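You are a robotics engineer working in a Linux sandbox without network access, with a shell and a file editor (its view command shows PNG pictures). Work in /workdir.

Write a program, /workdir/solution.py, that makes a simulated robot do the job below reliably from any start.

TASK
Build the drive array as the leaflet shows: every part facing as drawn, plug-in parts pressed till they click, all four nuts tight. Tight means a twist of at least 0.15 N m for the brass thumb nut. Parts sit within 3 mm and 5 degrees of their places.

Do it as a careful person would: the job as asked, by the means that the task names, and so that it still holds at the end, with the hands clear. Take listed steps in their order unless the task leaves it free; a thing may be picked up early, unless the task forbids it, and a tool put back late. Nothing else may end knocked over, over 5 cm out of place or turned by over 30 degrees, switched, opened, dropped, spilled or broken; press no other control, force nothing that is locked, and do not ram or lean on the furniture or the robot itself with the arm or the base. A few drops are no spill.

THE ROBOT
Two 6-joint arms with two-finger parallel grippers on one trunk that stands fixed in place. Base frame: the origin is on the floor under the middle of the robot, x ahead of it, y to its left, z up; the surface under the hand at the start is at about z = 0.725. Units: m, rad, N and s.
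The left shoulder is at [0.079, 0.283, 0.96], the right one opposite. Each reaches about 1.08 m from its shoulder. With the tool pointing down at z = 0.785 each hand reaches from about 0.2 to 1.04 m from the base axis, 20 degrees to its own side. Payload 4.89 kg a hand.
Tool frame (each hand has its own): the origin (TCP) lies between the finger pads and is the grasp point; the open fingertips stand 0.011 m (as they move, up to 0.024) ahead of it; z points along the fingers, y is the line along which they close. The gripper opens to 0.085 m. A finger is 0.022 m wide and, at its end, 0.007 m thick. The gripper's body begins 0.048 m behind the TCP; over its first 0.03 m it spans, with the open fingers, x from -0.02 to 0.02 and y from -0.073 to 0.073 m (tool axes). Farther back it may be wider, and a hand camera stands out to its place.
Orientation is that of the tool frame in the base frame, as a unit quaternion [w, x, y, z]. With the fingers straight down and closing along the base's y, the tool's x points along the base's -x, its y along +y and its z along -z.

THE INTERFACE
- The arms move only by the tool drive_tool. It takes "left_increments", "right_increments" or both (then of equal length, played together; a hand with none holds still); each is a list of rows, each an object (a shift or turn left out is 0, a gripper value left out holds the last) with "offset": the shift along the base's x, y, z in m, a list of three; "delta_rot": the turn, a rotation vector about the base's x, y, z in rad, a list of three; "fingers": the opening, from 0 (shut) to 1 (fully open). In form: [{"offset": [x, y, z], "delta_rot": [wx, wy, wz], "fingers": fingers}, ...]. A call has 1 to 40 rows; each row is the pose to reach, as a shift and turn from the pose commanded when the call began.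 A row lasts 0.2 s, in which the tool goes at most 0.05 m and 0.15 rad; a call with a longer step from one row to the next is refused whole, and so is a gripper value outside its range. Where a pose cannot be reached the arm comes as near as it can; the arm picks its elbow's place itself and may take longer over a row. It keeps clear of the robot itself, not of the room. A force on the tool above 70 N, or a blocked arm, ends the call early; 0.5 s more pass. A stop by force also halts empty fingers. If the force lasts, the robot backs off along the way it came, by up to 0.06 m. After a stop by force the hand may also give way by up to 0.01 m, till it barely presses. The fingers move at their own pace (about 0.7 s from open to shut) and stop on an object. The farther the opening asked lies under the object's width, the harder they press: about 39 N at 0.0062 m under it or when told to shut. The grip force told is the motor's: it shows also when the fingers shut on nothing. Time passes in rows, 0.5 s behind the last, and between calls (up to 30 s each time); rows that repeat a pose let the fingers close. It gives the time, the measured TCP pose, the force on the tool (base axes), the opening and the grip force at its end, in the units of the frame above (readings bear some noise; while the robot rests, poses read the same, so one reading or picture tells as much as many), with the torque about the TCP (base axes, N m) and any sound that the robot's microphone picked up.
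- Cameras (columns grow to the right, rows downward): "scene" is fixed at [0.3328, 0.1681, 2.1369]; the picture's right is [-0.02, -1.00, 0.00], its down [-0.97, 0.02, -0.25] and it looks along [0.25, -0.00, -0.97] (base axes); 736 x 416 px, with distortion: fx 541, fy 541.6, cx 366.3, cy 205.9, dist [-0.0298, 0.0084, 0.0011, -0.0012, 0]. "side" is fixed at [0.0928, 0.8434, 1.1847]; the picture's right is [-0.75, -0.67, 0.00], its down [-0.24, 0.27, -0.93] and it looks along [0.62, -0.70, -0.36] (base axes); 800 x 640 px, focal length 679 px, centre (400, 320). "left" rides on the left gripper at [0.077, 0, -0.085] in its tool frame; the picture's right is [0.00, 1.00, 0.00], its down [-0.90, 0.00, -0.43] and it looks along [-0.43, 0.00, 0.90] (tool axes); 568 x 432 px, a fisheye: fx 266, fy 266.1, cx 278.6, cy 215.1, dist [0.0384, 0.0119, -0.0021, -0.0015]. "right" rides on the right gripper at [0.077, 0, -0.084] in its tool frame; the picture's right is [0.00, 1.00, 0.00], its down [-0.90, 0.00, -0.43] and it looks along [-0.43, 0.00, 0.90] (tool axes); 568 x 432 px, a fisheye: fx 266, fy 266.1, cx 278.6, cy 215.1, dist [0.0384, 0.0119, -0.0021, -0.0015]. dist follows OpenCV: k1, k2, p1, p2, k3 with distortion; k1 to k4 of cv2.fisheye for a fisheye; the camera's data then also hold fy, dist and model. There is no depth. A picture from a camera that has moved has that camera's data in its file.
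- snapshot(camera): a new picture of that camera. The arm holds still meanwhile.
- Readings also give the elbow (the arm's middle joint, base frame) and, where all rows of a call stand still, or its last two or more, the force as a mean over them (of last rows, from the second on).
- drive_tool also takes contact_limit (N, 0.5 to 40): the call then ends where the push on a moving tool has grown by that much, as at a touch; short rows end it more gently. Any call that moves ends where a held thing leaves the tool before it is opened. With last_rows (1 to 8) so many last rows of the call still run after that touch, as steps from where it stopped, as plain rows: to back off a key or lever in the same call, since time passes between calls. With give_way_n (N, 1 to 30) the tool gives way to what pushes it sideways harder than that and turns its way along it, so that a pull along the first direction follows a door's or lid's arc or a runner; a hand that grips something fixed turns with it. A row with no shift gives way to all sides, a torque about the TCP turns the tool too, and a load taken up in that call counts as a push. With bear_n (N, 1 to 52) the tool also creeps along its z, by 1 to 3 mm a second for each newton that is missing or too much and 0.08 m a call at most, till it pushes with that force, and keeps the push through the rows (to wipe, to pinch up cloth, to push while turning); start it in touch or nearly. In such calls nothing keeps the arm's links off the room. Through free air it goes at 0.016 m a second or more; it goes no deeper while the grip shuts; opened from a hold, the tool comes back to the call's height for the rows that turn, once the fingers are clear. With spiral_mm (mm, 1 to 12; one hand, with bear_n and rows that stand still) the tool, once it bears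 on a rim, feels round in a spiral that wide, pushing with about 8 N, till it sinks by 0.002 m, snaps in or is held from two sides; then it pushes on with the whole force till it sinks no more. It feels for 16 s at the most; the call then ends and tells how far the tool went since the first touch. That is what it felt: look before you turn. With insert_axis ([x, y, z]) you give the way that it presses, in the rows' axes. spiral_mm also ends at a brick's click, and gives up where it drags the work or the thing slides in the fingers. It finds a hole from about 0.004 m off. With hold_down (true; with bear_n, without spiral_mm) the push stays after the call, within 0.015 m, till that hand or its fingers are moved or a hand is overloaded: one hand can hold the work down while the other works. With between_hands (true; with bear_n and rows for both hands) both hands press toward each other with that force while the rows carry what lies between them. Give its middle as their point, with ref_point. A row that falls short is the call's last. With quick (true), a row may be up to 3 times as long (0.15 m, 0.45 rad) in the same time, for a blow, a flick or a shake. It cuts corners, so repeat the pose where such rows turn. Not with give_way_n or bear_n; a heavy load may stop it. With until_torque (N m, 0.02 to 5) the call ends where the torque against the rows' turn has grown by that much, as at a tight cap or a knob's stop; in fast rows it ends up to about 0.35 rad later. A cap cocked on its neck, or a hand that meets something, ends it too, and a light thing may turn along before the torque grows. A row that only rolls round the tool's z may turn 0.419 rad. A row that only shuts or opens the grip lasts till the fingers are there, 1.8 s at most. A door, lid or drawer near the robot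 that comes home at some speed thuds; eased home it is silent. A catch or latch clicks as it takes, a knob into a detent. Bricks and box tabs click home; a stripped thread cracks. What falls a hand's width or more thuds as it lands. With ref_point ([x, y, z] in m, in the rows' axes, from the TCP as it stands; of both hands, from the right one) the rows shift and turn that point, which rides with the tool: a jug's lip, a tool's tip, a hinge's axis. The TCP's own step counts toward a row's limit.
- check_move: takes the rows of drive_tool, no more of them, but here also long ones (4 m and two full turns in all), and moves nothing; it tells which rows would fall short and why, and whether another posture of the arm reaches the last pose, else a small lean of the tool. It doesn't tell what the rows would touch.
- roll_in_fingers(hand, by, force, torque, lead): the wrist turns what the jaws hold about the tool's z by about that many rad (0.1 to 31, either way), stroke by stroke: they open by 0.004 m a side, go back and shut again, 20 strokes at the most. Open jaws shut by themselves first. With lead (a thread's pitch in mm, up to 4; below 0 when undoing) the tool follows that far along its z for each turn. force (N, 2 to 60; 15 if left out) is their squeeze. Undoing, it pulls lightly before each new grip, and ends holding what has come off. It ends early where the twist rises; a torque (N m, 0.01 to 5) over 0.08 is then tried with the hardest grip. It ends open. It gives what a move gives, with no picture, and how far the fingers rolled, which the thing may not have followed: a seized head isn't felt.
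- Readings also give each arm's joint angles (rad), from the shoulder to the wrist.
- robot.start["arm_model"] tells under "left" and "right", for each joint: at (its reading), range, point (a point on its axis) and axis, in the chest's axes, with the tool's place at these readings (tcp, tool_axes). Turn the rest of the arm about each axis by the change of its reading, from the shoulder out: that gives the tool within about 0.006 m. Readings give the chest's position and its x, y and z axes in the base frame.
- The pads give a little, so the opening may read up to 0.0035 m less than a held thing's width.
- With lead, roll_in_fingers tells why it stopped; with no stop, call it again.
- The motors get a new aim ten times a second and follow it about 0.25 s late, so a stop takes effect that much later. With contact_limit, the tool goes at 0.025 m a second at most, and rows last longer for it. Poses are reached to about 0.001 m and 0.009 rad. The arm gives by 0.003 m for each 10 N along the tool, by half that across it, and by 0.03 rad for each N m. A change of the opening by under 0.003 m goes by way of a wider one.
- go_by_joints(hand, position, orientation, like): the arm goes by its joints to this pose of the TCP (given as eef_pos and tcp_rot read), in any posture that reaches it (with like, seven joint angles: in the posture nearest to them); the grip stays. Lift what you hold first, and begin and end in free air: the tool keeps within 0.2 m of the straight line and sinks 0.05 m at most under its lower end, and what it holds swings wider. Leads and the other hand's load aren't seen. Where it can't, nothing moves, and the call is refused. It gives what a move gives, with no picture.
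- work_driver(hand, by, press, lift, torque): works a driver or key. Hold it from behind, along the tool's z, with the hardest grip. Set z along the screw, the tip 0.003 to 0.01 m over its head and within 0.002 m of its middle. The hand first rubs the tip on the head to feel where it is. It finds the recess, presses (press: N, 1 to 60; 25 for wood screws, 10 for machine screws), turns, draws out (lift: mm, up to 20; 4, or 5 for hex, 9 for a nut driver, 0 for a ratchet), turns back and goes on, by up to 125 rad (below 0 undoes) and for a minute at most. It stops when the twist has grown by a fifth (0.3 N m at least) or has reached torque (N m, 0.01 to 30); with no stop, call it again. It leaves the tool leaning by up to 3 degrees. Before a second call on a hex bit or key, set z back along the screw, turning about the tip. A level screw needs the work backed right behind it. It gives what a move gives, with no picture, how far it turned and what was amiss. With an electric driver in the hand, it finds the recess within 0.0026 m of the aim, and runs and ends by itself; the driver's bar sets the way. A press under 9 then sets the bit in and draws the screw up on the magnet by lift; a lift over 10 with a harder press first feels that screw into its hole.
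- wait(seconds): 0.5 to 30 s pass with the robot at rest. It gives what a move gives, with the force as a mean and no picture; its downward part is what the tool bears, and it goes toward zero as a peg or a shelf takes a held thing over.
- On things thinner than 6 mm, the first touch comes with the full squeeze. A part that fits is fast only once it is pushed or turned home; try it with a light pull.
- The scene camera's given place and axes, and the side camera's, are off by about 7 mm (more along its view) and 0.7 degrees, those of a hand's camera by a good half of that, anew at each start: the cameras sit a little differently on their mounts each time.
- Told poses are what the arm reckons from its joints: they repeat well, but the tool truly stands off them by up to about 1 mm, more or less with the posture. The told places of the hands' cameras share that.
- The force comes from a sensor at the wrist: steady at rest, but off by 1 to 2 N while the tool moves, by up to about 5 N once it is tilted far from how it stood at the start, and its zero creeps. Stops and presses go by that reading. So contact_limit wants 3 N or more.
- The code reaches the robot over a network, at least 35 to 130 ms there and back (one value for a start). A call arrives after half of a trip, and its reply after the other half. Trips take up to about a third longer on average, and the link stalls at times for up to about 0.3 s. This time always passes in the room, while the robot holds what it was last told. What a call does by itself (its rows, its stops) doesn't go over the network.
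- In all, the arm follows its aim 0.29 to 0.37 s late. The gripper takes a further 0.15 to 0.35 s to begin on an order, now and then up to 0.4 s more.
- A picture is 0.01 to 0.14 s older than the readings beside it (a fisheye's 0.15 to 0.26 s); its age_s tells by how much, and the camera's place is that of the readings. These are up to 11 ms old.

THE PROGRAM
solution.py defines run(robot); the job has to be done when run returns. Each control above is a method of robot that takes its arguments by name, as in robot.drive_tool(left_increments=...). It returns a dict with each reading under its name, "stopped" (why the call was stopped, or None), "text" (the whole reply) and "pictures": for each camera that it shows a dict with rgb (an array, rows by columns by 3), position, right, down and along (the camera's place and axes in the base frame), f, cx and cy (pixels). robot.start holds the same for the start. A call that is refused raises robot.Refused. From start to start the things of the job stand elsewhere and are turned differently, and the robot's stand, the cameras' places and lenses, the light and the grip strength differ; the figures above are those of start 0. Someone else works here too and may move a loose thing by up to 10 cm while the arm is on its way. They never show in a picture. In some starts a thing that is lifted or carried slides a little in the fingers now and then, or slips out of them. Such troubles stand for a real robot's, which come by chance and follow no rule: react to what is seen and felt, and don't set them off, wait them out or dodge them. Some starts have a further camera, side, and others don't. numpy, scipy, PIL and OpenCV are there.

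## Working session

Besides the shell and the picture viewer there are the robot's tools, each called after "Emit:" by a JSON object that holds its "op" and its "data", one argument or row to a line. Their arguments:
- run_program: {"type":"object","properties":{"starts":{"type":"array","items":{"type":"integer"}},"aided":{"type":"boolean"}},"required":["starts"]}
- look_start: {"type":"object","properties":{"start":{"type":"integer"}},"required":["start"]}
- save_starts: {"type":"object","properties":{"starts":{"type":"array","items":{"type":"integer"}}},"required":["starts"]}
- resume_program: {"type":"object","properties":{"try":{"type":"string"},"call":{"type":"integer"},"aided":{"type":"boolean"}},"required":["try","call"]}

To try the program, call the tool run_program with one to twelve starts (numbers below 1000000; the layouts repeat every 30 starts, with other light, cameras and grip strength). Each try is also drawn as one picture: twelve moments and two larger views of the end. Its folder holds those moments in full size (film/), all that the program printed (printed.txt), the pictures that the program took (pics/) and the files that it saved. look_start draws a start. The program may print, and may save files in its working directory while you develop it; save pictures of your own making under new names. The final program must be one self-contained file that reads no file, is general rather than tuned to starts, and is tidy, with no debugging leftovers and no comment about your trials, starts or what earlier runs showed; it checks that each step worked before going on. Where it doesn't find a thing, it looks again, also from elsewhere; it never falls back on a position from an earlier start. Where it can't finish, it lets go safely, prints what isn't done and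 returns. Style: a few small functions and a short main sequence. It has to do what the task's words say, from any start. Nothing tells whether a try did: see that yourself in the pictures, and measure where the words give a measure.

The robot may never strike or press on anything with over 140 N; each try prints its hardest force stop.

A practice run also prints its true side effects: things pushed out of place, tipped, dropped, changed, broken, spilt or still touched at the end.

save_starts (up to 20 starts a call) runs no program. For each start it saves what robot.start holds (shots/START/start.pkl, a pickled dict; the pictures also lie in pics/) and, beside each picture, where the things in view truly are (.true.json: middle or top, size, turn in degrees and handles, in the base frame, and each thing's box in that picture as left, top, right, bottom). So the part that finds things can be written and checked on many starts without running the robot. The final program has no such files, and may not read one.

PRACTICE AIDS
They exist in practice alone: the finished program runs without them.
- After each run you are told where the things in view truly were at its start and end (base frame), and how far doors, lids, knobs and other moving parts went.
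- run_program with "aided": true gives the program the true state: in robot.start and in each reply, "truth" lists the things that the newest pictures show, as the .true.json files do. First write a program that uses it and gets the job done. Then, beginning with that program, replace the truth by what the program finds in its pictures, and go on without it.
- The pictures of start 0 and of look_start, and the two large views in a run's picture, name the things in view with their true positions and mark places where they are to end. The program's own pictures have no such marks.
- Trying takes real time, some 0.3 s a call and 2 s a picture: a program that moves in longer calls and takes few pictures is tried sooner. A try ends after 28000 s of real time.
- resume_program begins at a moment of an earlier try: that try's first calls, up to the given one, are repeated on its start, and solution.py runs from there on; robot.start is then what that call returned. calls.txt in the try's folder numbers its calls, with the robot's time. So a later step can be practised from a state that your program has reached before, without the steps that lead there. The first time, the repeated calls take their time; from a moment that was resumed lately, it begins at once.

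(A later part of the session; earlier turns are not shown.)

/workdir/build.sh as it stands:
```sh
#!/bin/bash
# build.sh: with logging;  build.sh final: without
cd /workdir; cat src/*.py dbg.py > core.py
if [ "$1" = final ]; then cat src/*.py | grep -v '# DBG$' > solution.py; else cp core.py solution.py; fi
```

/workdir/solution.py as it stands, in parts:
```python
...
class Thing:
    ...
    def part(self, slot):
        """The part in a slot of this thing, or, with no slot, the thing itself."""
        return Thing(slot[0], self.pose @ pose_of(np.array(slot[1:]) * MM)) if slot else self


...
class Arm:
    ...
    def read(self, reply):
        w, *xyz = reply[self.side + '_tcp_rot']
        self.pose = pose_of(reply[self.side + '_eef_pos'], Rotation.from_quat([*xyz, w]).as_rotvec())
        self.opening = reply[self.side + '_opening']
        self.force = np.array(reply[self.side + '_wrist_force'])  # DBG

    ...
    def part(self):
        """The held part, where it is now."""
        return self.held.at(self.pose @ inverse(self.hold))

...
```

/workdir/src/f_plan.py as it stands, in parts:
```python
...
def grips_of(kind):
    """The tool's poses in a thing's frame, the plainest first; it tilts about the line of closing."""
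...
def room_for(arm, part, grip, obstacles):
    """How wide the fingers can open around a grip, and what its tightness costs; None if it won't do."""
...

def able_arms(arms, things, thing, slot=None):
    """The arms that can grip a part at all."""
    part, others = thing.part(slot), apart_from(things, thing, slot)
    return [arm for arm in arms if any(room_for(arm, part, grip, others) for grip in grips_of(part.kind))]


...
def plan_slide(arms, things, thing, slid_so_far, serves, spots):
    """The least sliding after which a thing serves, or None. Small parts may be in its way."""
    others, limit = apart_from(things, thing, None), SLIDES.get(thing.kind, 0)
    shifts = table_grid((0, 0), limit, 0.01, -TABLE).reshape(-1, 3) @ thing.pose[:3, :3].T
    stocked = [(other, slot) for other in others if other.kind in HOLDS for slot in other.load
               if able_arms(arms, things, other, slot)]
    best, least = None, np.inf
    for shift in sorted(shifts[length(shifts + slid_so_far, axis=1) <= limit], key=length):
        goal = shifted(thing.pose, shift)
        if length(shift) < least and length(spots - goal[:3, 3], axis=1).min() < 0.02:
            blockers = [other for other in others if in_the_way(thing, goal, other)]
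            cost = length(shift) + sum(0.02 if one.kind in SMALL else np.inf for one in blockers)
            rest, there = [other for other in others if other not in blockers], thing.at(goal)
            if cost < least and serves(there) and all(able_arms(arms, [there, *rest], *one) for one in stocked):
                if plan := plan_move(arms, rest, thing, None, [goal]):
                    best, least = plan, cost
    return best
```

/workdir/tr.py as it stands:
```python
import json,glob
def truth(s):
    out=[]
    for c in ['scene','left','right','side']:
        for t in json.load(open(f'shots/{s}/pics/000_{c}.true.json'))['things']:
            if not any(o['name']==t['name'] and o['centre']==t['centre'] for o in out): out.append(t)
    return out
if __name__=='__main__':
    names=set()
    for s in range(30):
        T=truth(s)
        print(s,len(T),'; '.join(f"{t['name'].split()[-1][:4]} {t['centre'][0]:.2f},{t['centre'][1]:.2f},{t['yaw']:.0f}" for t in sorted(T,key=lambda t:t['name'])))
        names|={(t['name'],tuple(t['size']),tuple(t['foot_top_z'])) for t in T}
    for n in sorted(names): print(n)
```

```bash
cd /workdir && export OMP_NUM_THREADS=1 OPENBLAS_NUM_THREADS=1 && cat /tmp/a.txt | cut -c1-200; python - <<'EOF'
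p='src/f_plan.py'; s=open(p).read()
s=s.replace('''def able_arms(arms, things, thing, slot=None):''','''def able_arms(arms, things, thing, slot=None, steepest=1.0):''')
s=s.replace('''    return [arm for arm in arms if any(room_for(arm, part, grip, others) for grip in grips_of(part.kind))]''','''    grips = [grip for grip in grips_of(part.kind) if abs(grip.tilt) <= steepest]
    return [arm for arm in arms if any(room_for(arm, part, grip, others) for grip in grips)]''')
s=s.replace("if able_arms(arms, things, other, slot)]","if able_arms(arms, things, other, slot, 0)]").replace("[there, *rest], *one)","[there, *rest], *one, 0)")
open(p,'w').write(s)
EOF
./build.sh; timeout 200 python pl.py 28 16 5; python -m pyflakes solution.py 2>/dev/null | head
```

```text
5 12s [batR0.3] [nutL0.3] <base[ -40. -120.]L0.0> [batR0.3] baL0.5 meR0.3 meR0.3 heL0.6 boR0.3 <tray[ 15. -15.]R0.3> coR0.4 faR1.3 [fanR1.3] faL0.5 duR1.4 drL0.6 drL0.6 drL0.6 drL0.5 toL0.1 nuL0.1 [nu
9 7s <base[  0. -10.]L0.0> baL0.3 meR0.3 meR1.0 heR0.6 boR0.0 coR0.4 faR0.6 faR0.9 duR0.3 drR0.5 drR0.6 drR0.6 drR0.3 toL0.3 [nutL0.5] nuL0.1 [nutL0.5] nuL0.1 - -
0 4s <base[  0. -20.]L0.0> baL0.2 meL0.0 meL1.0 heL0.4 boL0.2 coL0.4 faL0.2 [fanR1.1] faL0.5 duR0.6 drL0.6 drL0.6 drL0.6 drL0.3 toL0.1 nuL0.1 nuL0.1 - -
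26 4s [batL0.1] <base[  0. -20.]L0.0> baL0.2 meL0.2 meR1.3 heR0.4 boR0.0 coR0.4 faL0.5 faL0.2 duR0.6 drL0.6 drL0.6 drL0.6 drL0.3 toL0.1 nuL0.1 nuL0.1 - -
6 3s [batL0.1] <base[ 10. -80.]L0.0> baR0.5 meR0.0 meR0.6 heL0.6 boR0.3 coR0.4 faR0.6 faR0.4 duR0.7 drR0.5 drL0.7 drL0.6 drL0.3 toL0.1 nuL0.1 nuL0.1 - -
19 4s [heaL0.3] [nutL0.1] <base[  0. -60.]L0.0> baL0.3 meR0.3 meR0.3 heR0.4 boR0.0 coR0.4 faL0.5 faR0.7 duR1.1 drR0.5 drR0.6 drR0.6 drR0.3 toL0.3 nuL0.1 nuL0.1 - -
28 12s [batL0.3] [heaL0.3] <base[ -40. -120.]L0.0> [batL0.3] baL0.2 meR0.3 meR0.3 heL0.6 boR0.4 coR0.4 faR1.3 [fanR1.3] faR0.6 <tray[ -5. -35.]R0.4> duR1.0 drL0.6 drL0.6 drL0.6 drL0.3 toL0.1 nuL0.1 nuL0.1 - -
16 4s <base[ 50. -40.]L0.0> baR0.5 meR0.0 meR0.3 heR0.6 boR0.0 coR0.4 faR0.6 **fan** duR0.3 drR0.5 drR0.6 drR0.6 drR0.3 toL0.3 nuL0.1 nuL0.1 - -
5 10s [batR0.3] [nutL0.3] <base[ -40. -120.]L0.0> [batR0.3] baL0.5 meR0.3 meR0.3 heL0.6 boR0.3 <tray[ 15. -15.]R0.3> coR0.4 faR1.3 [fanR1.3] faL0.5 duR1.4 drL0.6 drL0.6 drL0.6 drL0.5 toL0.1 nuL0.1 [nutL0.5] nuL0.1 - -
```

Emit:
{"op": "run_program", "data": {
  "starts": [101,105,108,112],
  "aided": true
}}

```text
start 101: the program ran to its end; ended at 1261 s after 354 calls; force stops 1, the hardest at 70 N; side effects: none; picture: runs/010_start101/film.png
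truly, at the start (base frame, m): cooling fan middle [0.727, -0.169, 0.755], turned 34.0 degrees; cooling fan middle [0.962, -0.066, 0.755], turned 19.0 degrees; dust filter middle [0.9, -0.05, 0.761], turned -90.0 degrees; top plate middle [0.792, 0.429, 0.739], turned 1.0 degrees; backup battery middle [0.631, 0.344, 0.735], turned 118.0 degrees; memory module middle [0.784, -0.009, 0.748], turned -90.0 degrees; memory module middle [0.784, -0.091, 0.748], turned -90.0 degrees; copper heat sink middle [0.636, 0.139, 0.737], turned 42.0 degrees; boot stick middle [0.82, -0.092, 0.753], turned -90.0 degrees; controller card middle [0.818, -0.012, 0.76], turned -90.0 degrees; array drive middle [0.656, 0.006, 0.783], turned -101.0 degrees; array drive middle [0.651, -0.021, 0.783], turned -101.0 degrees; array drive middle [0.646, -0.049, 0.783], turned -101.0 degrees; array drive middle [0.641, -0.076, 0.783], turned -101.0 degrees; brass thumb nut middle [0.606, 0.236, 0.732], turned -28.0 degrees; brass thumb nut middle [0.673, 0.268, 0.732], turned -7.0 degrees
truly, at the end (base frame, m): cooling fan middle [0.864, 0.266, 0.779], turned -90.0 degrees; cooling fan middle [0.962, -0.066, 0.755], turned 19.0 degrees; dust filter middle [0.748, 0.238, 0.777], turned -90.0 degrees; top plate middle [0.813, 0.199, 0.875], turned -90.0 degrees; backup battery middle [0.878, 0.134, 0.759], turned -90.0 degrees; memory module middle [0.81, 0.136, 0.766], turned -90.0 degrees; memory module middle [0.788, 0.136, 0.766], turned -90.0 degrees; copper heat sink middle [0.842, 0.134, 0.763], turned -90.0 degrees; boot stick middle [0.745, 0.136, 0.769], turned -90.0 degrees; controller card middle [0.764, 0.136, 0.779], turned -90.0 degrees; array drive middle [0.656, 0.006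, 0.783], turned -101.0 degrees; array drive middle [0.651, -0.021, 0.783], turned -101.0 degrees; array drive middle [0.646, -0.049, 0.783], turned -101.0 degrees; array drive middle [0.641, -0.076, 0.783], turned -101.0 degrees; brass thumb nut middle [0.885, 0.094, 0.871], turned -125.0 degrees; brass thumb nut middle [0.673, 0.268, 0.732], turned -7.0 degrees
 | fingers rolled: 3.543 | strokes: 4 | stopped: the twist at the wrist rose to the torque asked for
#327   rolled rel [-0.7 -1.6 0.9][-16.7  0.5 -0.7] F [ 0.3  0.1 -1. ] open 31.7 grip 0.1 stops so far: 1, the hardest at 70 N | fingers rolled: 3.543 | strokes: 4 | stopped: the twist at the wrist rose to the torque asked for
#330    seated [ 0.9 0.6 -2.6][ 0.  0.1 -0.1] 0.87 0.81 true [-173.6  -69.9 -139. ] 82 size [22. 22. 14.]
#330 ===== ('nut', 106, 71, 139) left tilt 0 width 0.022 0.039999999999999994 0.039999999999999994 0.09
#332 locate nut [604.9 236.8 725. ][20.6 0.  0. ] 71,35 0.42 by [-0.5 -0.1 0. ][-0. 0. 0.]
#334 locate nut [605.4 237.1 725. ][20.6 0.  0. ] 79,48 0.54 by [0.5 0.1 0. ][-0. 0. 0.]
#336   shut [605.1 237. 753.3][-129.   0.  179.9] F [ 0.6 -0.2 -0.1] open 21.6 grip 33.5 stops so far: 1, the hardest at 70 N
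#339 locate base [813.7 200.8 725. ][-89.7  0.  0. ] 61,68 0.5 by [ 0.9 -0.8 0. ][-0.2 0.  0. ]
#339    in hand [-1.4 -0.8 2.1][-0.1 4. -2.3] 0.61 true [ 0.  -0.1  0.2] -48 size [22. 22. 14.]
#341 locate base [813.8 200.7 725. ][-89.7  0.  0. ] 63,68 0.52 by [0. 0.1 0. ][-0.1 0.  0. ]
#341    in hand [ 1.3 0.8 -2. ][-0.  2.2 -1.3] 0.63 true [-0.3 -0.4 -0.6] -48 size [22. 22. 14.]
#342   over rel [ 0.3 0.1 13.3][-0.1 0.3 -0.1] F [0.6 0.1 0.5] open 21.6 grip 33.7 stops so far: 1, the hardest at 70 N
#343   touch rel [ 0.4 -0.3 6. ][-0.3 0.3 0.1] F [0.6 0.3 1. ] open 21.3 grip 33.7 stops so far: 1, the hardest at 70 N | CONTACT4
#344   rolled rel [-0. -1.2 3.6][-150.1  -0.7  0.2] F [ 0.3  0.4 -0.1] open 32.5 grip 0.0 stops so far: 1, the hardest at 70 N | fingers rolled: 18.326 | strokes: 7
#345   rolled rel [ 0.2 -0.5 1.2][-150.2  -0.9  -0.2] F [ 0.7 -0.5  0.1] open 31.7 grip 0.1 stops so far: 1, the hardest at 70 N | fingers rolled: 15.708 | strokes: 6
  !!#346 roll_in_fingers stops so far: 1, the hardest at 70 N | fingers rolled: 4.224 | strokes: 4 | stopped: the twist at the wrist rose to the torque asked for
#346   rolled rel [-0.3 -0.9 0.4][ 1.1 1. -0.5] F [ 0.4 -0.2 -0.2] open 31.7 grip 0.0 stops so far: 1, the hardest at 70 N | fingers rolled: 4.224 | strokes: 4 | stopped: the twist at the wrist rose to the torque asked for
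#349    seated [ 0.2 1.7 -2.2][ 0. -0. -0.4] 0.86 0.72 true [ 1.1 -0.3 -0. ] -35 size [22. 22. 14.]
Trouble: the nut cannot be brought to its seat
Trouble: the nut cannot be brought to its seat
Trouble: the nut cannot be brought to its seat
Trouble: the nut cannot be brought to its seat
cpu 208.655661998

start 105: the program ran to its end; ended at 1519 s after 365 calls; force stops 0; side effects: none; picture: runs/010_start105/film.png
truly, at the start (base frame, m): cooling fan middle [0.679, 0.15, 0.755], turned -160.0 degrees; cooling fan middle [0.658, -0.145, 0.755], turned -148.0 degrees; dust filter middle [0.897, 0.033, 0.761], turned -81.0 degrees; top plate middle [0.815, 0.491, 0.739], turned 1.0 degrees; backup battery middle [0.686, 0.274, 0.735], turned 29.0 degrees; memory module middle [0.776, 0.056, 0.748], turned -81.0 degrees; memory module middle [0.789, -0.025, 0.748], turned -81.0 degrees; copper heat sink middle [0.635, 0.392, 0.737], turned 53.0 degrees; boot stick middle [0.824, -0.021, 0.753], turned -81.0 degrees; controller card middle [0.81, 0.058, 0.76], turned -81.0 degrees; array drive middle [0.668, 0.052, 0.783], turned -76.0 degrees; array drive middle [0.675, 0.025, 0.783], turned -76.0 degrees; array drive middle [0.682, -0.002, 0.783], turned -76.0 degrees; array drive middle [0.689, -0.03, 0.783], turned -76.0 degrees; brass thumb nut middle [0.599, 0.496, 0.732], turned 140.0 degrees; brass thumb nut middle [0.603, 0.244, 0.732], turned 138.0 degrees
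truly, at the end (base frame, m): cooling fan middle [0.864, 0.247, 0.779], turned -90.0 degrees; cooling fan middle [0.864, 0.316, 0.779], turned -91.0 degrees; dust filter middle [0.748, 0.288, 0.777], turned -90.0 degrees; top plate middle [0.813, 0.249, 0.875], turned -90.0 degrees; backup battery middle [0.878, 0.184, 0.759], turned -91.0 degrees; memory module middle [0.809, 0.186, 0.766], turned -90.0 degrees; memory module middle [0.788, 0.186, 0.766], turned -90.0 degrees; copper heat sink middle [0.842, 0.184, 0.763], turned 90.0 degrees; boot stick middle [0.745, 0.186, 0.769], turned -91.0 degrees; controller card middle [0.763, 0.185, 0.779], turned -90.0 degrees; array drive middle [0.668, 0.052, 0.783], turned -76.0 degrees; array drive middle [0.675, 0.025, 0.783], turned -76.0 degrees; array drive middle [0.682, -0.002, 0.783], turned -76.0 degrees; array drive middle [0.689, -0.03, 0.783], turned -76.0 degrees; brass thumb nut middle [0.885, 0.356, 0.871], turned 129.0 degrees; brass thumb nut middle [0.885, 0.144, 0.871], turned 41.0 degrees
 0.2] F [ 0.3 -1.2  0.7] open 21.6 grip 20.7 CONTACT5
#339   rolled rel [0.7 0.1 3.5][-149.1  0.6  0.6] F [-0.2 -0.6 -0.5] open 32.9 grip 0.0 fingers rolled: 18.326 | strokes: 7
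#340   rolled rel [ 0.7 -0.4 0.6][-1.486e+02 1.000e-01 5.000e-01] F [ 0.2 -1.1 -0.3] open 33.6 grip 0.0 fingers rolled: 15.708 | strokes: 6
  !!#341 roll_in_fingers fingers rolled: 4.136 | strokes: 4 | stopped: the twist at the wrist rose to the torque asked for
#341   rolled rel [ 0.8 0.2 -0.2][32.1 0.2 -0.7] F [-0.2 -0.7 -0.1] open 31.7 grip 0.0 fingers rolled: 4.136 | strokes: 4 | stopped: the twist at the wrist rose to the torque asked for
#344    seated [-0.5 1.5 -2.2][ 0. -0.2 -0.5] 0.98 0.78 true [-1.3  0.4 -0. ] -49 size [22. 22. 14.]
#344 ===== ('nut', -106, -71, 139) left tilt 0 width 0.022 0.039999999999999994 0.039999999999999994 0.09
#346 locate nut [602. 319.1 725. ][20.6 0.  0. ] 94,48 0.65 by [-0.4 0.1 0. ][0. 0. 0.]
#348 locate nut [603.3 318.6 725. ][20.6 0.  0. ] 83,60 0.64 by [ 1. -1. 0.][0. 0. 0.]
#350   shut [603.3 319.2 753.1][-1.594e+02 -1.000e-01 -1.797e+02] F [-0.2 -0.8 -0.3] open 20.4 grip 21.1 
#353 locate base [815. 247.4 725. ][-90.4  0.  0. ] 66,67 0.54 by [1.7 0.6 0. ][-0. 0. 0.]
#353    in hand [ 2.9 -0. -3. ][ 0.  0.7 -0. ] 0.88 true [141.7   1.6 -35.9] -51 size [22. 22. 14.]
#355 locate base [814.9 247.3 725. ][-90.4  0.  0. ] 67,70 0.56 by [ 0.1 -0.  0. ][0. 0. 0.]
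#355    in hand [ 2.3 0. -2.7][0. 3.2 0. ] 0.67 true [140.9   3.1 -18.2] -51 size [22. 22. 14.]
#356   over rel [ 0.1 0.2 13.1][-0.1 0.3 -0.2] F [ 0.3 -0.7 -0.8] open 20.4 grip 20.9 
#357   touch rel [-0.4 1.  6.1][-0.1 0.3 -0.1] F [-0.2 -0.7 -1.1] open 20.4 grip 20.6 CONTACT4
#358   rolled rel [-1.8 1.  7.3][-149.  -0.3  -1. ] F [ 0.1 -0.7 -0.5] open 31.7 grip 0.0 fingers rolled: 18.326 | strokes: 7
#359   rolled rel [-0.6 1.3 4.8][-1.488e+02 1.000e-01 -1.000e+00] F [ 0.3 -1.  -0.4] open 31.7 grip 0.0 fingers rolled: 15.708 | strokes: 6
#360   rolled rel [-0.8 1.6 4.1][-102.9  0.4  -0.2] F [ 0.  -1.  -0.5] open 31.7 grip 0.0 fingers rolled: 10.751 | strokes: 10
  !!#361 roll_in_fingers fingers rolled: 6.056 | strokes: 5 | stopped: the twist at the wrist rose to the torque asked for
#361   rolled rel [-1.5 1.7 4.1][-47.3  0.6  0.3] F [ 0.  -1.3 -0.4] open 32.9 grip 0.1 fingers rolled: 6.056 | strokes: 5 | stopped: the twist at the wrist rose to the torque asked for
#364    seated [-0.8 0. -1.5][0. 0.2 0.1] 0.81 0.87 true [ -3.1 140.3  -0. ] 39 size [22. 22. 14.]
cpu 149.89202446599998

start 108: the program ran to its end; ended at 1492 s after 393 calls; force stops 0; side effects: none; picture: runs/010_start108/film.png
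truly, at the start (base frame, m): cooling fan middle [0.766, -0.206, 0.755], turned 16.0 degrees; cooling fan middle [0.668, -0.231, 0.755], turned 9.0 degrees; dust filter middle [0.901, -0.082, 0.761], turned -86.0 degrees; top plate middle [0.783, 0.38, 0.739], turned 2.0 degrees; backup battery middle [0.636, 0.044, 0.735], turned -93.0 degrees; memory module middle [0.782, -0.049, 0.748], turned -86.0 degrees; memory module middle [0.788, -0.131, 0.748], turned -86.0 degrees; copper heat sink middle [0.623, 0.242, 0.737], turned 32.0 degrees; boot stick middle [0.824, -0.129, 0.753], turned -86.0 degrees; controller card middle [0.816, -0.05, 0.76], turned -86.0 degrees; array drive middle [0.637, -0.026, 0.783], turned -78.0 degrees; array drive middle [0.643, -0.053, 0.783], turned -78.0 degrees; array drive middle [0.649, -0.081, 0.783], turned -78.0 degrees; array drive middle [0.655, -0.108, 0.783], turned -78.0 degrees; brass thumb nut middle [0.669, 0.523, 0.732], turned 134.0 degrees; brass thumb nut middle [0.624, 0.424, 0.732], turned -32.0 degrees
truly, at the end (base frame, m): cooling fan middle [0.849, 0.147, 0.779], turned -90.0 degrees; cooling fan middle [0.849, 0.216, 0.779], turned -90.0 degrees; dust filter middle [0.733, 0.188, 0.777], turned -90.0 degrees; top plate middle [0.799, 0.149, 0.875], turned -90.0 degrees; backup battery middle [0.863, 0.084, 0.759], turned -90.0 degrees; memory module middle [0.794, 0.086, 0.766], turned -90.0 degrees; memory module middle [0.773, 0.086, 0.766], turned -90.0 degrees; copper heat sink middle [0.827, 0.084, 0.763], turned 90.0 degrees; boot stick middle [0.73, 0.086, 0.769], turned -91.0 degrees; controller card middle [0.748, 0.086, 0.778], turned -90.0 degrees; array drive middle [0.637, -0.026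, 0.783], turned -78.0 degrees; array drive middle [0.643, -0.053, 0.783], turned -78.0 degrees; array drive middle [0.649, -0.081, 0.783], turned -78.0 degrees; array drive middle [0.655, -0.108, 0.783], turned -78.0 degrees; brass thumb nut middle [0.727, 0.044, 0.871], turned -22.0 degrees; brass thumb nut middle [0.87, 0.256, 0.871], turned -72.0 degrees
7 size [22. 22. 14.]
#366   over rel [ 0. -0.4 13.2][ 0.2 0.3 -0.3] F [-0.8 -0.6  0.2] open 20.5 grip 34.9 
#367   touch rel [-0.3 -0.2 6.1][ 0.1 0.2 -0.3] F [-0.5 -0.7  0.8] open 20.5 grip 35.0 CONTACT5
#368   rolled rel [-0.8 0.5 3.4][-149.8  0.6  0.2] F [-0.3 -0.9 -0.2] open 31.6 grip 0.0 fingers rolled: 18.326 | strokes: 7
#369   rolled rel [-0.1 0.1 0.7][-149.7  0.4  1. ] F [-0.5 -0.7 -0.1] open 31.6 grip 0.1 fingers rolled: 15.708 | strokes: 6
  !!#370 roll_in_fingers fingers rolled: 4.171 | strokes: 4 | stopped: the twist at the wrist rose to the torque asked for
#370   rolled rel [-0.4 -0.2 0.2][11.8 -0.9 -1.2] F [-0.5 -0.5 -0.2] open 31.6 grip 0.0 fingers rolled: 4.171 | strokes: 4 | stopped: the twist at the wrist rose to the torque asked for
#373    seated [-0.3 0.6 -2.2][ 0. -0. -0.4] 0.92 0.79 true [   1.3 -143.3   -0. ] 68 size [22. 22. 14.]
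#373 ===== ('nut', -106, -71, 139) left tilt 0 width 0.022 0.039999999999999994 0.039999999999999994 0.09
#375 locate nut [631.9 186.9 725. ][-9.4 0.  0. ] 80,69 0.67 by [0.3 0.1 0. ][0. 0. 0.]
#377 locate nut [632. 186.5 725. ][-9.4 0.  0. ] 90,66 0.73 by [ 0.2 -0.4 0. ][0. 0. 0.]
#379   shut [631.7 186.5 753. ][ 1.711e+02 -1.000e-01 1.797e+02] F [-0.2 -0.8 -0.3] open 21.6 grip 34.3 
#382 locate base [799.7 149.9 725. ][-90.2  0.  0. ] 72,80 0.65 by [ 1.2 -0.1 0. ][0. 0. 0.]
#382    in hand [ 1.8 -0. -1.8][-0.  1.5 0. ] 0.82 true [140.4  -1.  -36.6] -72 size [22. 22. 14.]
#384 locate base [799.5 149.8 725. ][-90.2  0.  0. ] 72,81 0.65 by [ 0.1 -0.2 0. ][0. 0. 0.]
#384    in hand [ 1.7 -0. -1.5][ 0.  2.8 -0. ] 0.86 true [141.1   1.5 -18.7] -72 size [22. 22. 14.]
#385   over rel [-0.8 0.5 12.9][-0.3 0.4 0.1] F [-0.3 -0.6 -0.4] open 21.6 grip 35.9 
#386   touch rel [0.3 0.5 6.7][-0.1 0.3 0.3] F [-1.6  0.2 -0.7] open 20.5 grip 35.0 CONTACT4
#387   rolled rel [-0.4 0.9 5. ][-149.7  0.7  -0.6] F [-0.5  0.  -0.3] open 31.6 grip 0.0 fingers rolled: 18.326 | strokes: 7
#388   rolled rel [-0.5 0.9 3. ][-150.   0.9  0.2] F [-0.4 -0.4  0.1] open 31.6 grip 0.1 fingers rolled: 15.708 | strokes: 6
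  !!#389 roll_in_fingers fingers rolled: 6.65 | strokes: 5 | stopped: the twist at the wrist rose to the torque asked for
#389   rolled rel [-0.2 1.  2.5][-1.7 -0.6 0.8] F [-0.4 -0.6 -0.3] open 31.6 grip 0.1 fingers rolled: 6.65 | strokes: 5 | stopped: the twist at the wrist rose to the torque asked for
#392    seated [-1.2 0.5 -1.5][ 0. -0. -0.1] 0.83 0.7 true [ -0.4 141.2  -0. ] 18 size [22. 22. 14.]
cpu 157.14139593899998

start 112: the program ran to its end; ended at 1515 s after 404 calls; force stops 0; side effects: none; picture: runs/010_start112/film.png
truly, at the start (base frame, m): cooling fan middle [0.97, -0.285, 0.755], turned -146.0 degrees; cooling fan middle [0.853, -0.309, 0.76], turned -102.0 degrees; dust filter middle [0.9, -0.2, 0.761], turned -90.0 degrees; top plate middle [0.796, 0.338, 0.739], turned -115.0 degrees; backup battery middle [0.669, -0.019, 0.735], turned -137.0 degrees; memory module middle [0.784, -0.159, 0.748], turned -90.0 degrees; memory module middle [0.784, -0.241, 0.748], turned -90.0 degrees; copper heat sink middle [0.609, 0.151, 0.737], turned 95.0 degrees; boot stick middle [0.82, -0.242, 0.753], turned -90.0 degrees; controller card middle [0.818, -0.162, 0.76], turned -90.0 degrees; array drive middle [0.669, -0.153, 0.783], turned -68.0 degrees; array drive middle [0.679, -0.179, 0.783], turned -68.0 degrees; array drive middle [0.689, -0.205, 0.783], turned -68.0 degrees; array drive middle [0.7, -0.231, 0.783], turned -68.0 degrees; brass thumb nut middle [0.606, 0.223, 0.732], turned 85.0 degrees; brass thumb nut middle [0.591, 0.348, 0.732], turned -163.0 degrees
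truly, at the end (base frame, m): cooling fan middle [0.858, 0.116, 0.779], turned -90.0 degrees; cooling fan middle [0.858, 0.047, 0.779], turned -90.0 degrees; dust filter middle [0.742, 0.087, 0.777], turned -90.0 degrees; top plate middle [0.807, 0.051, 0.875], turned 90.0 degrees; backup battery middle [0.872, -0.016, 0.759], turned -90.0 degrees; memory module middle [0.804, -0.014, 0.766], turned -90.0 degrees; memory module middle [0.783, -0.014, 0.766], turned -89.0 degrees; copper heat sink middle [0.836, -0.016, 0.763], turned -90.0 degrees; boot stick middle [0.739, -0.014, 0.769], turned -90.0 degrees; controller card middle [0.758, -0.015, 0.779], turned -89.0 degrees; array drive middle [0.669, -0.153, 0.783], turned -68.0 degrees; array drive middle [0.679, -0.179, 0.783], turned -68.0 degrees; array drive middle [0.689, -0.205, 0.783], turned -68.0 degrees; array drive middle [0.7, -0.231, 0.783], turned -68.0 degrees; brass thumb nut middle [0.878, 0.156, 0.871], turned 7.0 degrees; brass thumb nut middle [0.736, 0.156, 0.871], turned 99.0 degrees
T4
#375   rolled rel [-1.1 -1.3 4.5][-150.  -0.8  -0.3] F [-0.6 -0.2  0.3] open 31.6 grip 0.2 fingers rolled: 18.326 | strokes: 7
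#376   rolled rel [-1.4 -1.  3.2][-150.2  -1.1  -1. ] F [-0.2  0.4  0.5] open 31.6 grip 0.0 fingers rolled: 15.708 | strokes: 6
  !!#377 roll_in_fingers fingers rolled: 10.804 | strokes: 9 | stopped: the twist at the wrist rose to the torque asked for
#377   rolled rel [-1.2 -1.1 1.9][-40.7  1.1 -0.2] F [-0.9  0.3  0.5] open 31.6 grip 0.0 fingers rolled: 10.804 | strokes: 9 | stopped: the twist at the wrist rose to the torque asked for
#380    seated [ 1.8 -1.2 0. ][-0.  0.1 -0.3] 1.0 0.6 true [-210.1  141.8   -0. ] -84 size [22. 22. 14.]
Trouble: the nut cannot be brought to its seat
Trouble: the nut cannot be brought to its seat
Trouble: the nut cannot be brought to its seat
Trouble: the nut cannot be brought to its seat
#384 ===== ('nut', -106, -71, 139) left tilt 0 width 0.022 0.039999999999999994 0.039999999999999994 0.09
#386 locate nut [590.5 347.7 725. ][28.1 0.  0. ] 100,80 0.9 by [-0.2 -0.5 0. ][-0. 0. 0.]
#388 locate nut [590.6 347.9 725. ][28.1 0.  0. ] 94,76 0.82 by [0.1 0.1 0. ][-0. 0. 0.]
#390   shut [590.8 348.1 753.6][-1.221e+02 -1.000e-01 -1.795e+02] F [-0.5  0.5  0.4] open 22.1 grip 23.9 
#393 locate base [808.2 50.5 725. ][-89.6  0.  0. ] 80,64 0.64 by [ 0.9 -0.8 0. ][-0. 0. 0.]
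#393    in hand [ 1.2 0.7 -1.6][-0.  2. -1.2] 0.88 true [ 0.5 -0.3  0.2] -10 size [22. 22. 14.]
#395 locate base [808.2 50.2 725. ][-89.6  0.  0. ] 79,65 0.63 by [0.3 0.1 0. ][-0. 0. 0.]
#395    in hand [ 1.9 1.1 -2.1][-0. -0. 0.] 0.87 true [ 0.3 -0.2 -0.3] -10 size [22. 22. 14.]
#396   over rel [-0.2 -0.6 12.9][0.1 0.1 0.1] F [ 0.4 -0.5  0.1] open 22.1 grip 24.0 
#397   touch rel [-0.3 -0.1 6.1][0.1 0.1 0. ] F [0.4 0.8 0.8] open 22.1 grip 23.6 CONTACT4
#398   rolled rel [ 0.2 -0.3 4.4][-1.496e+02 1.000e-01 -3.000e-01] F [-0.4  0.1  0.8] open 32.6 grip 0.1 fingers rolled: 18.326 | strokes: 7
#399   rolled rel [0.5 0.6 3.1][-149.8  0.3  0.4] F [-0.4  1.   0.1] open 33.7 grip 0.0 fingers rolled: 15.708 | strokes: 6
  !!#400 roll_in_fingers fingers rolled: 4.538 | strokes: 4 | stopped: the twist at the wrist rose to the torque asked for
#400   rolled rel [-0.1 -0.1 2.8][-0.8 -0.3 -0.1] F [ 0.1  0.9 -0.2] open 31.6 grip 0.0 fingers rolled: 4.538 | strokes: 4 | stopped: the twist at the wrist rose to the torque asked for
#403    seated [ 0.4 0.6 -1.7][ 0. -0. -0.3] 0.8 0.84 true [-0.3 -0.6 -0. ] 9 size [22. 22. 14.]
cpu 376.54932289199996
```

```bash
cd /workdir; grep -v "locate\|over rel" runs/010_start108/printed.txt | sed 's/ size \[.*//; s/F \[[^]]*\]//' | cut -c1-170 | head -120
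```

```text
#5 first look at base base [814.7 150.2 725. ][-90.  0.  0.] 43,69 0.35793798398180654
#18 calibrated base [815.1 150.6 725. ][-89.9  0.  0. ]  [ 1.7 0.5 -6.6][ 0.2 -0.  0.1]
#22 first look at base base [818.1 150.1 725. ][-89.6  0.  0. ] 51,71 0.43195191833288377
#35 calibrated base [815.6 150.4 725. ][-90.1  0.  0. ]  [ 0. -0.2 1.8][ 0.1 -0.  0.4]
#39 found tray [841.3 -85.6 725. ][-86.3  0.  0. ] 68,79
#39 found rack [646.3 -65.9 725. ][-78.1  0.  0. ] 54,69
#39 found top plate [782.5 381.8 725. ][2.5 0. 0. ] 89,45
#39 found heat sink [623.9 243.4 725. ][-148.1  0.   0. ] 68,88
#39 found battery [636.7 45. 725. ][-94.  0.  0.] 80,80
#39 found fan [ 667.7 -230.8 726.7][ 8.9 -0. -1.4] 96,90
#39 found fan [ 767.2 -206.3 725.5][15.3 -0.3 -1.5] 96,87
#39 found nut [624.5 425.6 725. ][5.6 0. 0. ] 92,76
#39 found nut [669.7 525. 725. ][-9.3 0.  0. ] 88,77
#39 found nut [659.4 116.4 725. ][20.7 0.  0. ] 98,75
#39 found nut [631.6 186.9 725. ][-9.4 0.  0. ] 72,52
#39 slide base [815.6 150.4 725. ][-90.1  0.  0. ]  [-0.02  0.    0.  ]
#45   shut [769.1 162.6 801.3][ 89.9 -0. 179.8]  open 8.1 grip 34.8 
#46   slid [752.8 163.4 801.4][ 90.2  0. 179.4]  open 8.1 grip 34.4 
#49 ===== ('battery', 66.1, 64.1, 24) left tilt 0 width 0.018000000000000002 0.036000000000000004 0.029 0.25
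#62 found battery [598.8 119.3 725. ][-93.6  0.  0. ] 75,71
Trouble: the battery had been moved
#63 ===== ('battery', 66.1, 64.1, 24) left tilt 0 width 0.018000000000000002 0.036000000000000004 0.029 0.25
#70   shut [598.4 119.5 759.9][ -94.1  0. -179.7]  open 18.1 grip 34.7 
#73    in hand [-1.  0. -1.7][ 0.  0.1 -0. ] 0.59 true [ 1.4  0.1 -0.4] -0
#75    in hand [-1.1 0. -1.4][0. 0.2 0. ] 0.8 true [ 1.5 -0.2 -0.1] -0
#77   touch rel [-0.6 -0.3 5.7][ 0.2 -0. -0.2]  open 18.1 grip 34.7 CONTACT5
  !!#78 drive_tool the left tool went since the first touch: [0.0, 0.0003, -0.0008] | heard: snap | stopped in row 3 (left hand): it sank and bears again, or is held from
#78   spiral rel [-0.7 -0.1 0.3][ 0.2 -0.  0.2]  open 18.1 grip 34.9 the left tool went since the first touch: [0.0, 0.0003, -0.0008] | heard: snap | stopped in row 3 (le
#81    seated [-0.7 -0.2 -1.4][ 0.3 -0.5 0. ] 1.0 0.76 true [ 0.4 -0.5 -0.1] -0
#81 ===== ('memory module', 64, -5.2, 25.5) left tilt 0 width 0.004 0.022 0.022 0.03
#88   shut [783.7 -48.7 778.5][ 93.8  0. 180. ]  open 4.3 grip 31.8 
#91    in hand [-2. -0.  2.9][-0. -4.7 -0. ] 0.67 true [ 1.3 -0.3  0.2] -0
#93    in hand [ 5.3 0. -4.4][ 0. -2.4 -0. ] 0.53 true [ 0.6 -0.5  0. ] -0
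#95   touch rel [ 0.5 0.6 10. ][0. 0.1 0.1]  open 4.3 grip 31.1 CONTACT6
  !!#96 drive_tool the left tool went since the first touch: [0.0003, -0.0001, -0.0087] | heard: snap | stopped in row 3 (left hand): it sank and bears again, or is held 
#96   spiral rel [0.5 0.1 0.4][ 0.  0.2 -0.8]  open 4.3 grip 31.4 the left tool went since the first touch: [0.0003, -0.0001, -0.0087] | heard: snap | stopped in row 3 (l
#99    seated [0.6 0.9 0.3][-0.3 0.  0.9] 0.79 0.91 true [ 0.7 -0.9  0.5] -0
#99 ===== ('memory module', 64, -26.2, 25.5) left tilt 0 width 0.004 0.022 0.011 0.33
#105   shut [ 790. -129.5 779. ][ 93.3  0. 180. ]  open 4.3 grip 31.5 
#108    in hand [-4.2 0.  4.9][-0. -4. 0.] 0.7 true [ 0.8 -0.6  0. ] -0
#110    in hand [ 7.1 0. -4.9][ 0. -2.1 -0. ] 0.42 true [ 0.7 -0.7  0.1] 0
#112   touch rel [0.2 0.4 9.5][-0.1 -0.1 0.1]  open 4.3 grip 32.0 CONTACT6
  !!#113 drive_tool the left tool went since the first touch: [0.0002, 0.0001, -0.0088] | heard: snap | stopped in row 3 (left hand): it sank and bears again, or is held 
#113   spiral rel [ 0.2 -0.2 0. ][ 0.  0. -0.6]  open 4.3 grip 32.0 the left tool went since the first touch: [0.0002, 0.0001, -0.0088] | heard: snap | stopped in row 3 (
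#116    seated [ 0.5 -0.3 0.4][-0. -0. -0.1] 0.72 0.9 true [ 1.5 -0.7  0.5] -0
#116 ===== ('heat sink', 66.1, 28, 26.3) left tilt 0 width 0.04 0.057999999999999996 0.057999999999999996 0.37
#122   shut [620.3 247.1 759.9][ 1.229e+02 -1.000e-01 1.799e+02]  open 40.0 grip 35.3 
#125    in hand [-0. -0.7 1.2][ 0.  0. -3.2] 0.77 true [ 1.  -1.1 -0.4] -0
#127    in hand [ 0. -1.1 3.6][0. 0. 4.2] 0.54 true [ 0.6 -0.4 -0.5] -0
#129   touch rel [0.1 0.4 1.3][0.1 0.1 0.1]  open 40.0 grip 35.0 CONTACT5
  !!#130 drive_tool the left tool went since the first touch: [-0.0002, -0.0003, -0.0008] | heard: snap | stopped in row 3 (left hand): it sank and bears again, or is hel
#130   spiral rel [0.3 0.1 0.1][0.1 0.1 0.1]  open 40.0 grip 34.8 the left tool went since the first touch: [-0.0002, -0.0003, -0.0008] | heard: snap | stopped in row 3 (
#133    seated [0.1 1. 5.6][-0.  0.2 0. ] 0.66 0.9 true [ 0.5 -0.7 -0.3] -0
#133 ===== ('boot stick', 64, -69.6, 24) left tilt -0.2 width 0.008 0.026 0.026 0.24
#139   shut [ 825.9 -123.3 783.4][ 93.6 11.4 179.7]  open 8.1 grip 34.9 
#142    in hand [ 2.  0. -2.2][0. 3. 0.] 0.9 true [ 1.  -0.9 -0.4] -0
#144    in hand [ 4.5 0. -4.3][ 0. -0. -0.] 0.55 true [0.8 0.1 0.2] -0
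#146   touch rel [0.5 0.6 6. ][ 0.2 -0.1 0.1]  open 8.1 grip 34.3 CONTACT6
  !!#147 drive_tool the left tool went since the first touch: [0.001, 0.0009, -0.0054] | heard: snap | stopped in row 3 (left hand): it sank and bears again, or is held f
#147   spiral rel [ 0.3 0.3 -0.6][-0.7 -1.2 -1. ]  open 8.1 grip 34.5 the left tool went since the first touch: [0.001, 0.0009, -0.0054] | heard: snap | stopped in row 3 
#150    seated [ 0.2 1.5 -0.9][-1.6 -0.2 0.8] 0.74 0.62 true [ 0.7 -0.2 -0.5] -1
#150 ===== ('controller card', 64, -47.3, 26) left tilt -0.2 width 0.0016 0.0196 0.0126 0.38
#156   shut [823.2 -63.9 798.6][ 93.7 11.5 179.8]  open 1.6 grip 28.2 
#159    in hand [ 8.4 -0.  2.2][-0. -4.5 0. ] 0.29 true [ 1.3 -1.   0.2] -0
#161    in hand [ 5.5 -0. -2. ][-0.  2.4 0. ] 0.34 true [ 0.9 -0.3 -0.3] -0
#163   touch rel [ 0.3 -0. 13.2][-0.2 -0.1 0. ]  open 1.6 grip 27.8 CONTACT7
  !!#164 drive_tool the left tool went since the first touch: [0.0009, -0.0009, -0.0123] | heard: snap | stopped in row 3 (left hand): it sank and bears again, or is held
#164   spiral rel [ 0.1 -0.2 -0. ][ 0.2 0.9 -1. ]  open 1.6 grip 28.0 the left tool went since the first touch: [0.0009, -0.0009, -0.0123] | heard: snap | stopped in row 
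#167    seated [-0.4 0.4 0. ][ 0.5 -0. -0.4] 0.88 0.23 true [ 1.8 -0.4  0. ] -0
#167 ===== ('fan', -65, 50, 24) left tilt 0 width 0.015 0.033 0.026 0.22
#179   shut [ 667.6 -230.7 793.4][-171.2  1.  179.9]  open 14.9 grip 35.1 
#182    in hand [ 1.6 -0. -0.4][-0. -3.5 -0. ] 0.68 true [ 0.8  0.1 -0.4] 0
#184    in hand [ 0.7 0. -2.3][-0.  4.2 0. ] 0.64 true [ 1.1 -0.9 -0.4] 0
#186   touch rel [-0.8 0.1 1. ][0.1 0.3 0.1]  open 14.9 grip 35.2 CONTACT12
#187   spiral rel [-1.  0.4 0.7][ 0.8 -1.7 0.3]  open 15.1 grip 34.4 the left tool went since the first touch: [0.0, 0.0025, -0.0003]
#190    seated [-0.7 0.1 -0.8][ 0.3 0. -0.1] 0.6 0.58 true [-0.5  0.3  0. ] 1
#190 ===== ('fan', 3, 50, 24) left tilt -0.2 width 0.015 0.033 0.026 0.42
#202   shut [ 761.9 -206.4 792.2][-164.2  11.6 -179.7]  open 15.1 grip 35.0 
#205    in hand [ 8.3 0. -4.7][-0. -0.1 -0. ] 0.56 true [ 0.4 -0.3  0.4] -0
#207    in hand [ 5.7 0. -3. ][-0.  3.2 0. ] 0.43 true [ 0.8 -0.   0.9] -0
#209   touch rel [ 0.7 -0. 22.3][ 0.1 0. -0. ]  open 14.9 grip 35.0 CONTACT6
  !!#210 drive_tool the left tool went since the first touch: [-0.0015, -0.001, 0.0002] | stopped in row 3 (left hand): it sank and bears again, or is held from two sides
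#210   spiral rel [ 0.7 0.5 -0.5][0.4 0.6 1.4]  open 14.9 grip 34.7 the left tool went since the first touch: [-0.0015, -0.001, 0.0002] | stopped in row 3 (left hand): it
#213    seated [ 1.5 0.3 -0.2][-0.3 0.2 0.1] 0.55 0.56 true [ 2.2 -0.1  0. ] -0
#213 ===== ('dust filter', -38.2, -66.1, 24) right tilt 0 width 0.006 0.024 0.013000000000000001 0.58
#220   shut [902.3 -80.8 798.7][-8.590e+01 -1.000e-01 1.799e+02]  open 5.9 grip 33.2 
#223    in hand [-1.  0. -2.6][0. 0.2 0. ] 0.98 true [1.2 0.5 0.5] -0
#225    in hand [ 0.9 -0.  1.8][-0. -0.2 -0. ] 0.94 true [1.5 0.2 0.5] -0
#227   touch rel [-0.2 0.1 0.1][-0.3 -0.1 0.3]  open 5.9 grip 33.9 CONTACT12
#228   spiral rel [-0.  0.3 -0.1][0.6 0.1 1.1]  open 5.9 grip 33.3 the right tool went since the first touch: [-0.0006, -0.0003, -0.0003]
#231    seated [0.3 0. 1.2][ 0.2 -0.2 0.3] 0.85 0.91 true [1.4 0.2 0. ] -0
#231 ===== ('drive', -82, -12, 28) left tilt 0 width 0.0095 0.0165 0.027499999999999997 0.57
Trouble: the drive needs another grip
#236 ===== ('drive', -82, -12, 28) left tilt 0 width 0.0095 0.0165 0.027499999999999997 0.32
Trouble: the drive needs another grip
#240 ===== ('drive', -82, -12, 28) left tilt 0 width 0.0095 0.0165 0.027499999999999997 0.32
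Trouble: the drive needs another grip
#244 ===== ('drive', -82, -12, 28) left tilt 0 width 0.0095 0.0165 0.027499999999999997 0.32
Trouble: the drive needs another grip
#248 ===== ('drive', -54, -12, 28) left tilt 0 width 0.0095 0.0165 0.027499999999999997 0.32
Trouble: the drive needs another grip
#252 ===== ('drive', -54, -12, 28) left tilt 0 width 0.0095 0.0165 0.027499999999999997 0.32
Trouble: the drive needs another grip
#256 ===== ('drive', -54, -12, 28) left tilt 0 width 0.0095 0.0165 0.027499999999999997 0.32
Trouble: the drive needs another grip
#260 ===== ('drive', -54, -12, 28) left tilt 0 width 0.0095 0.0165 0.027499999999999997 0.32
Trouble: the drive needs another grip
#264 ===== ('drive', -26, -12, 28) left tilt 0 width 0.0095 0.0165 0.027499999999999997 0.32
Trouble: the drive needs another grip
#268 ===== ('drive', -26, -12, 28) left tilt 0 width 0.0095 0.0165 0.027499999999999997 0.32
Trouble: the drive needs another grip
#272 ===== ('drive', -26, -12, 28) left tilt 0 width 0.0095 0.0165 0.027499999999999997 0.32
Trouble: the drive needs another grip
#276 ===== ('drive', -26, -12, 28) left tilt 0 width 0.0095 0.0165 0.027499999999999997 0.32
Trouble: the drive needs another grip
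#280 ===== ('drive', 2, -12, 28) left tilt 0 width 0.0095 0.0165 0.027499999999999997 0.32
Trouble: the drive needs another grip
#284 ===== ('drive', 2, -12, 28) left tilt 0 width 0.0095 0.0165 0.027499999999999997 0.32
Trouble: the drive needs another grip
#288 ===== ('drive', 2, -12, 28) left tilt 0 width 0.0095 0.0165 0.027499999999999997 0.32
```

```bash
cd /workdir && for s in 101 105 108 112; do stat -c '%y %n' runs/010_start$s/{solution.py,pics/005*.png,log.pkl,film.png} | cut -c12-19,36-; done; grep -h "rack" runs/010_start108/printed.txt | head -5;  grep -h "rack" runs/010_start112/printed.txt | head -3; grep -h "Trouble\|!!.*\(thud\|force\|left the\)\|slide\|relay\|clear" runs/010_start1{01,05,12}/printed.txt | grep -v "drive needs"| cut -c1-200; grep -h "locate" runs/010_start1*/printed.txt | sed 's/\[[^]]*\]//g' | awk '{k=$3; n=NF; v=$(n-1); a[k]=a[k]" "v} END{for(k in a) print k": "a[k]}' | python -c "
import sys,numpy as np
for l in sys.stdin:
    k,v=l.split(':'); v=np.array(v.split(),float); print(k,len(v),np.sort(v)[:8],np.median(v))"
```

```text
19:26:43 runs/010_start101/solution.py
20:17:21 runs/010_start101/log.pkl
00:00:00 runs/010_start101/film.png
19:26:44 runs/010_start105/solution.py
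20:29:26 runs/010_start105/log.pkl
00:00:00 runs/010_start105/film.png
19:26:42 runs/010_start108/solution.py
20:27:02 runs/010_start108/log.pkl
00:00:00 runs/010_start108/film.png
19:26:43 runs/010_start112/solution.py
20:28:16 runs/010_start112/log.pkl
00:00:00 runs/010_start112/film.png
#39 found rack [646.3 -65.9 725. ][-78.1  0.  0. ] 54,69
#235 locate rack [647. -66.3 725. ][101.7  0.  0. ] 59,64 0.48 by [0.5 0.7 0. ][179.8  0.  0. ]
#239 locate rack [646.1 -65.8 725. ][-78.8  0.  0. ] 66,66 0.53 by [0.7 0.8 0. ][179.5  0.  0. ]
#243 locate rack [646.7 -66.3 725. ][101.8  0.  0. ] 59,65 0.48 by [0.6 0.5 0. ][-179.4  0.   0. ]
#247 locate rack [646.1 -66. 725. ][-78.7  0.  0. ] 65,66 0.53 by [0.4 0.6 0. ][179.5  0.  0. ]
#38 found rack [ 683.9 -192.3 725. ][-68.4  0.  0. ] 62,64
#232 locate rack [ 683.3 -193.6 725. ][111.3  0.  0. ] 57,57 0.43 by [ 1. -1. 0.][179.7  0.  0. ]
#236 locate rack [ 684. -192.2 725. ][-69.1  0.  0. ] 70,65 0.56 by [ 1. -1.1 0. ][179.6  0.  0. ]
#165 relay fan [1108.2 446.9 726.3][174.4  1.2  4.5]  [640.2 149.9 725. ][180.  0.  0.]
  !!#171 drive_tool stops so far: 1, the hardest at 70 N | stopped in row 14 (left hand): the force on the tool passed its limit at 70 N (the readings are from after the stop); the commanded pose is n
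Trouble: the left arm was stopped: stopped in row 14 (left hand): the force on the tool passed its limit at 70 N (the readings are from after the stop); the commanded pose is now the measured one
#172 relay fan [1108.2 446.9 726.3][174.4  1.2  4.5]  [640.2 149.9 725. ][180.  0.  0.]
Trouble: the fan had been moved
Trouble: the fan cannot be brought to its seat
Trouble: the fan cannot be brought to its seat
Trouble: the nut cannot be brought to its seat
Trouble: the nut cannot be brought to its seat
Trouble: the nut cannot be brought to its seat
Trouble: the nut cannot be brought to its seat
#38 slide base [814.7 49.5 725. ][-90.  0.  0.]  [-0.01  0.    0.  ]
#175 relay fan [ 853.1 -305.2 728.7][-100.9  9.1  -1.2]  [614.7 -50.6 725. ][180.  0.  0.]
Trouble: the fingers missed the top plate
Trouble: the top plate had been moved
Trouble: the nut cannot be brought to its seat
Trouble: the nut cannot be brought to its seat
Trouble: the nut cannot be brought to its seat
Trouble: the nut cannot be brought to its seat
battery 10 [0.24 0.67 0.71 0.72 0.73 0.75 0.78 0.79] 0.74
heat 8 [0.52 0.58 0.7  0.73 0.76 0.86 0.93 0.93] 0.745
fan 17 [0.04 0.73 0.76 0.84 0.84 0.86 0.89 0.89] 0.9
nut 28 [0.37 0.42 0.54 0.55 0.64 0.65 0.67 0.68] 0.775
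base 110 [0.42 0.45 0.45 0.45 0.45 0.46 0.46 0.47] 0.57
top 11 [0.21 0.38 0.6  0.61 0.63 0.63 0.67 0.68] 0.63
rack 64 [0.43 0.44 0.45 0.45 0.45 0.45 0.45 0.45] 0.51
tray 40 [0.44 0.5  0.52 0.53 0.53 0.54 0.56 0.56] 0.615stat: cannot statx 'runs/010_start101/pics/005*.png': No such file or directory
stat: cannot statx 'runs/010_start105/pics/005*.png': No such file or directory
stat: cannot statx 'runs/010_start108/pics/005*.png': No such file or directory
stat: cannot statx 'runs/010_start112/pics/005*.png': No such file or directory
```

```bash
cd /workdir && for d in runs/00[3-9]_* runs/010*; do a=$(stat -c %Y $d/solution.py); b=$(stat -c %Y $d/*.pkl 2>/dev/null | sort | tail -1); echo $d $((b-a))s $(tail -1 $d/calls.txt) $(grep -c snapshot $d/calls.txt); done; nproc; uptime
```

```text
runs/003_start0 57s 36 30.9 s snapshot 17
runs/004_start24 136s 92 90.3 s snapshot 36
runs/005_start9 170s 96 106.3 s snapshot 44
runs/006_start22 1184s 436 863.2 s drive_tool 102
runs/007_start22 248s 133 232.9 s drive_tool 16
runs/008_start30 41s 20 35.1 s drive_tool 5
runs/008_start31 46s 20 36.5 s drive_tool 5
runs/008_start32 36s 19 31.1 s drive_tool 5
runs/008_start33 35s 19 30.8 s drive_tool 5
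runs/008_start34 40s 20 36.8 s drive_tool 5
runs/008_start35 38s 19 30.6 s drive_tool 5
runs/008_start36 47s 20 38.8 s drive_tool 5
runs/008_start37 41s 20 32.9 s drive_tool 5
runs/008_start38 54s 22 46.3 s drive_tool 5
runs/008_start39 44s 21 35.3 s drive_tool 5
runs/008_start42 48s 21 40.5 s drive_tool 5
runs/008_start58 39s 19 30.9 s drive_tool 5
runs/009_start62 198s 43 98.5 s snapshot 19
runs/009_start63 194s 43 97.8 s snapshot 19
runs/009_start64 141s 31 64.1 s snapshot 14
runs/009_start65 189s 43 94.2 s snapshot 19
runs/009_start66 179s 43 97.6 s snapshot 19
runs/009_start69 194s 43 95.9 s snapshot 19
runs/009_start72 178s 43 98.2 s snapshot 19
runs/009_start74 159s 43 98.1 s snapshot 19
runs/009_start80 165s 43 100.6 s snapshot 19
runs/009_start82 169s 43 94.7 s snapshot 19
runs/009_start84 160s 43 99.7 s snapshot 19
runs/009_start88 159s 43 99.0 s snapshot 19
runs/010_start101 3038s 354 1260.7 s drive_tool 103
runs/010_start105 3762s 365 1518.7 s drive_tool 107
runs/010_start108 3620s 393 1491.7 s drive_tool 115
runs/010_start112 3693s 404 1515.3 s drive_tool 119
2
 20:31:22 up  5:07,  0 users,  load average: 0.02, 0.06, 0.14
```

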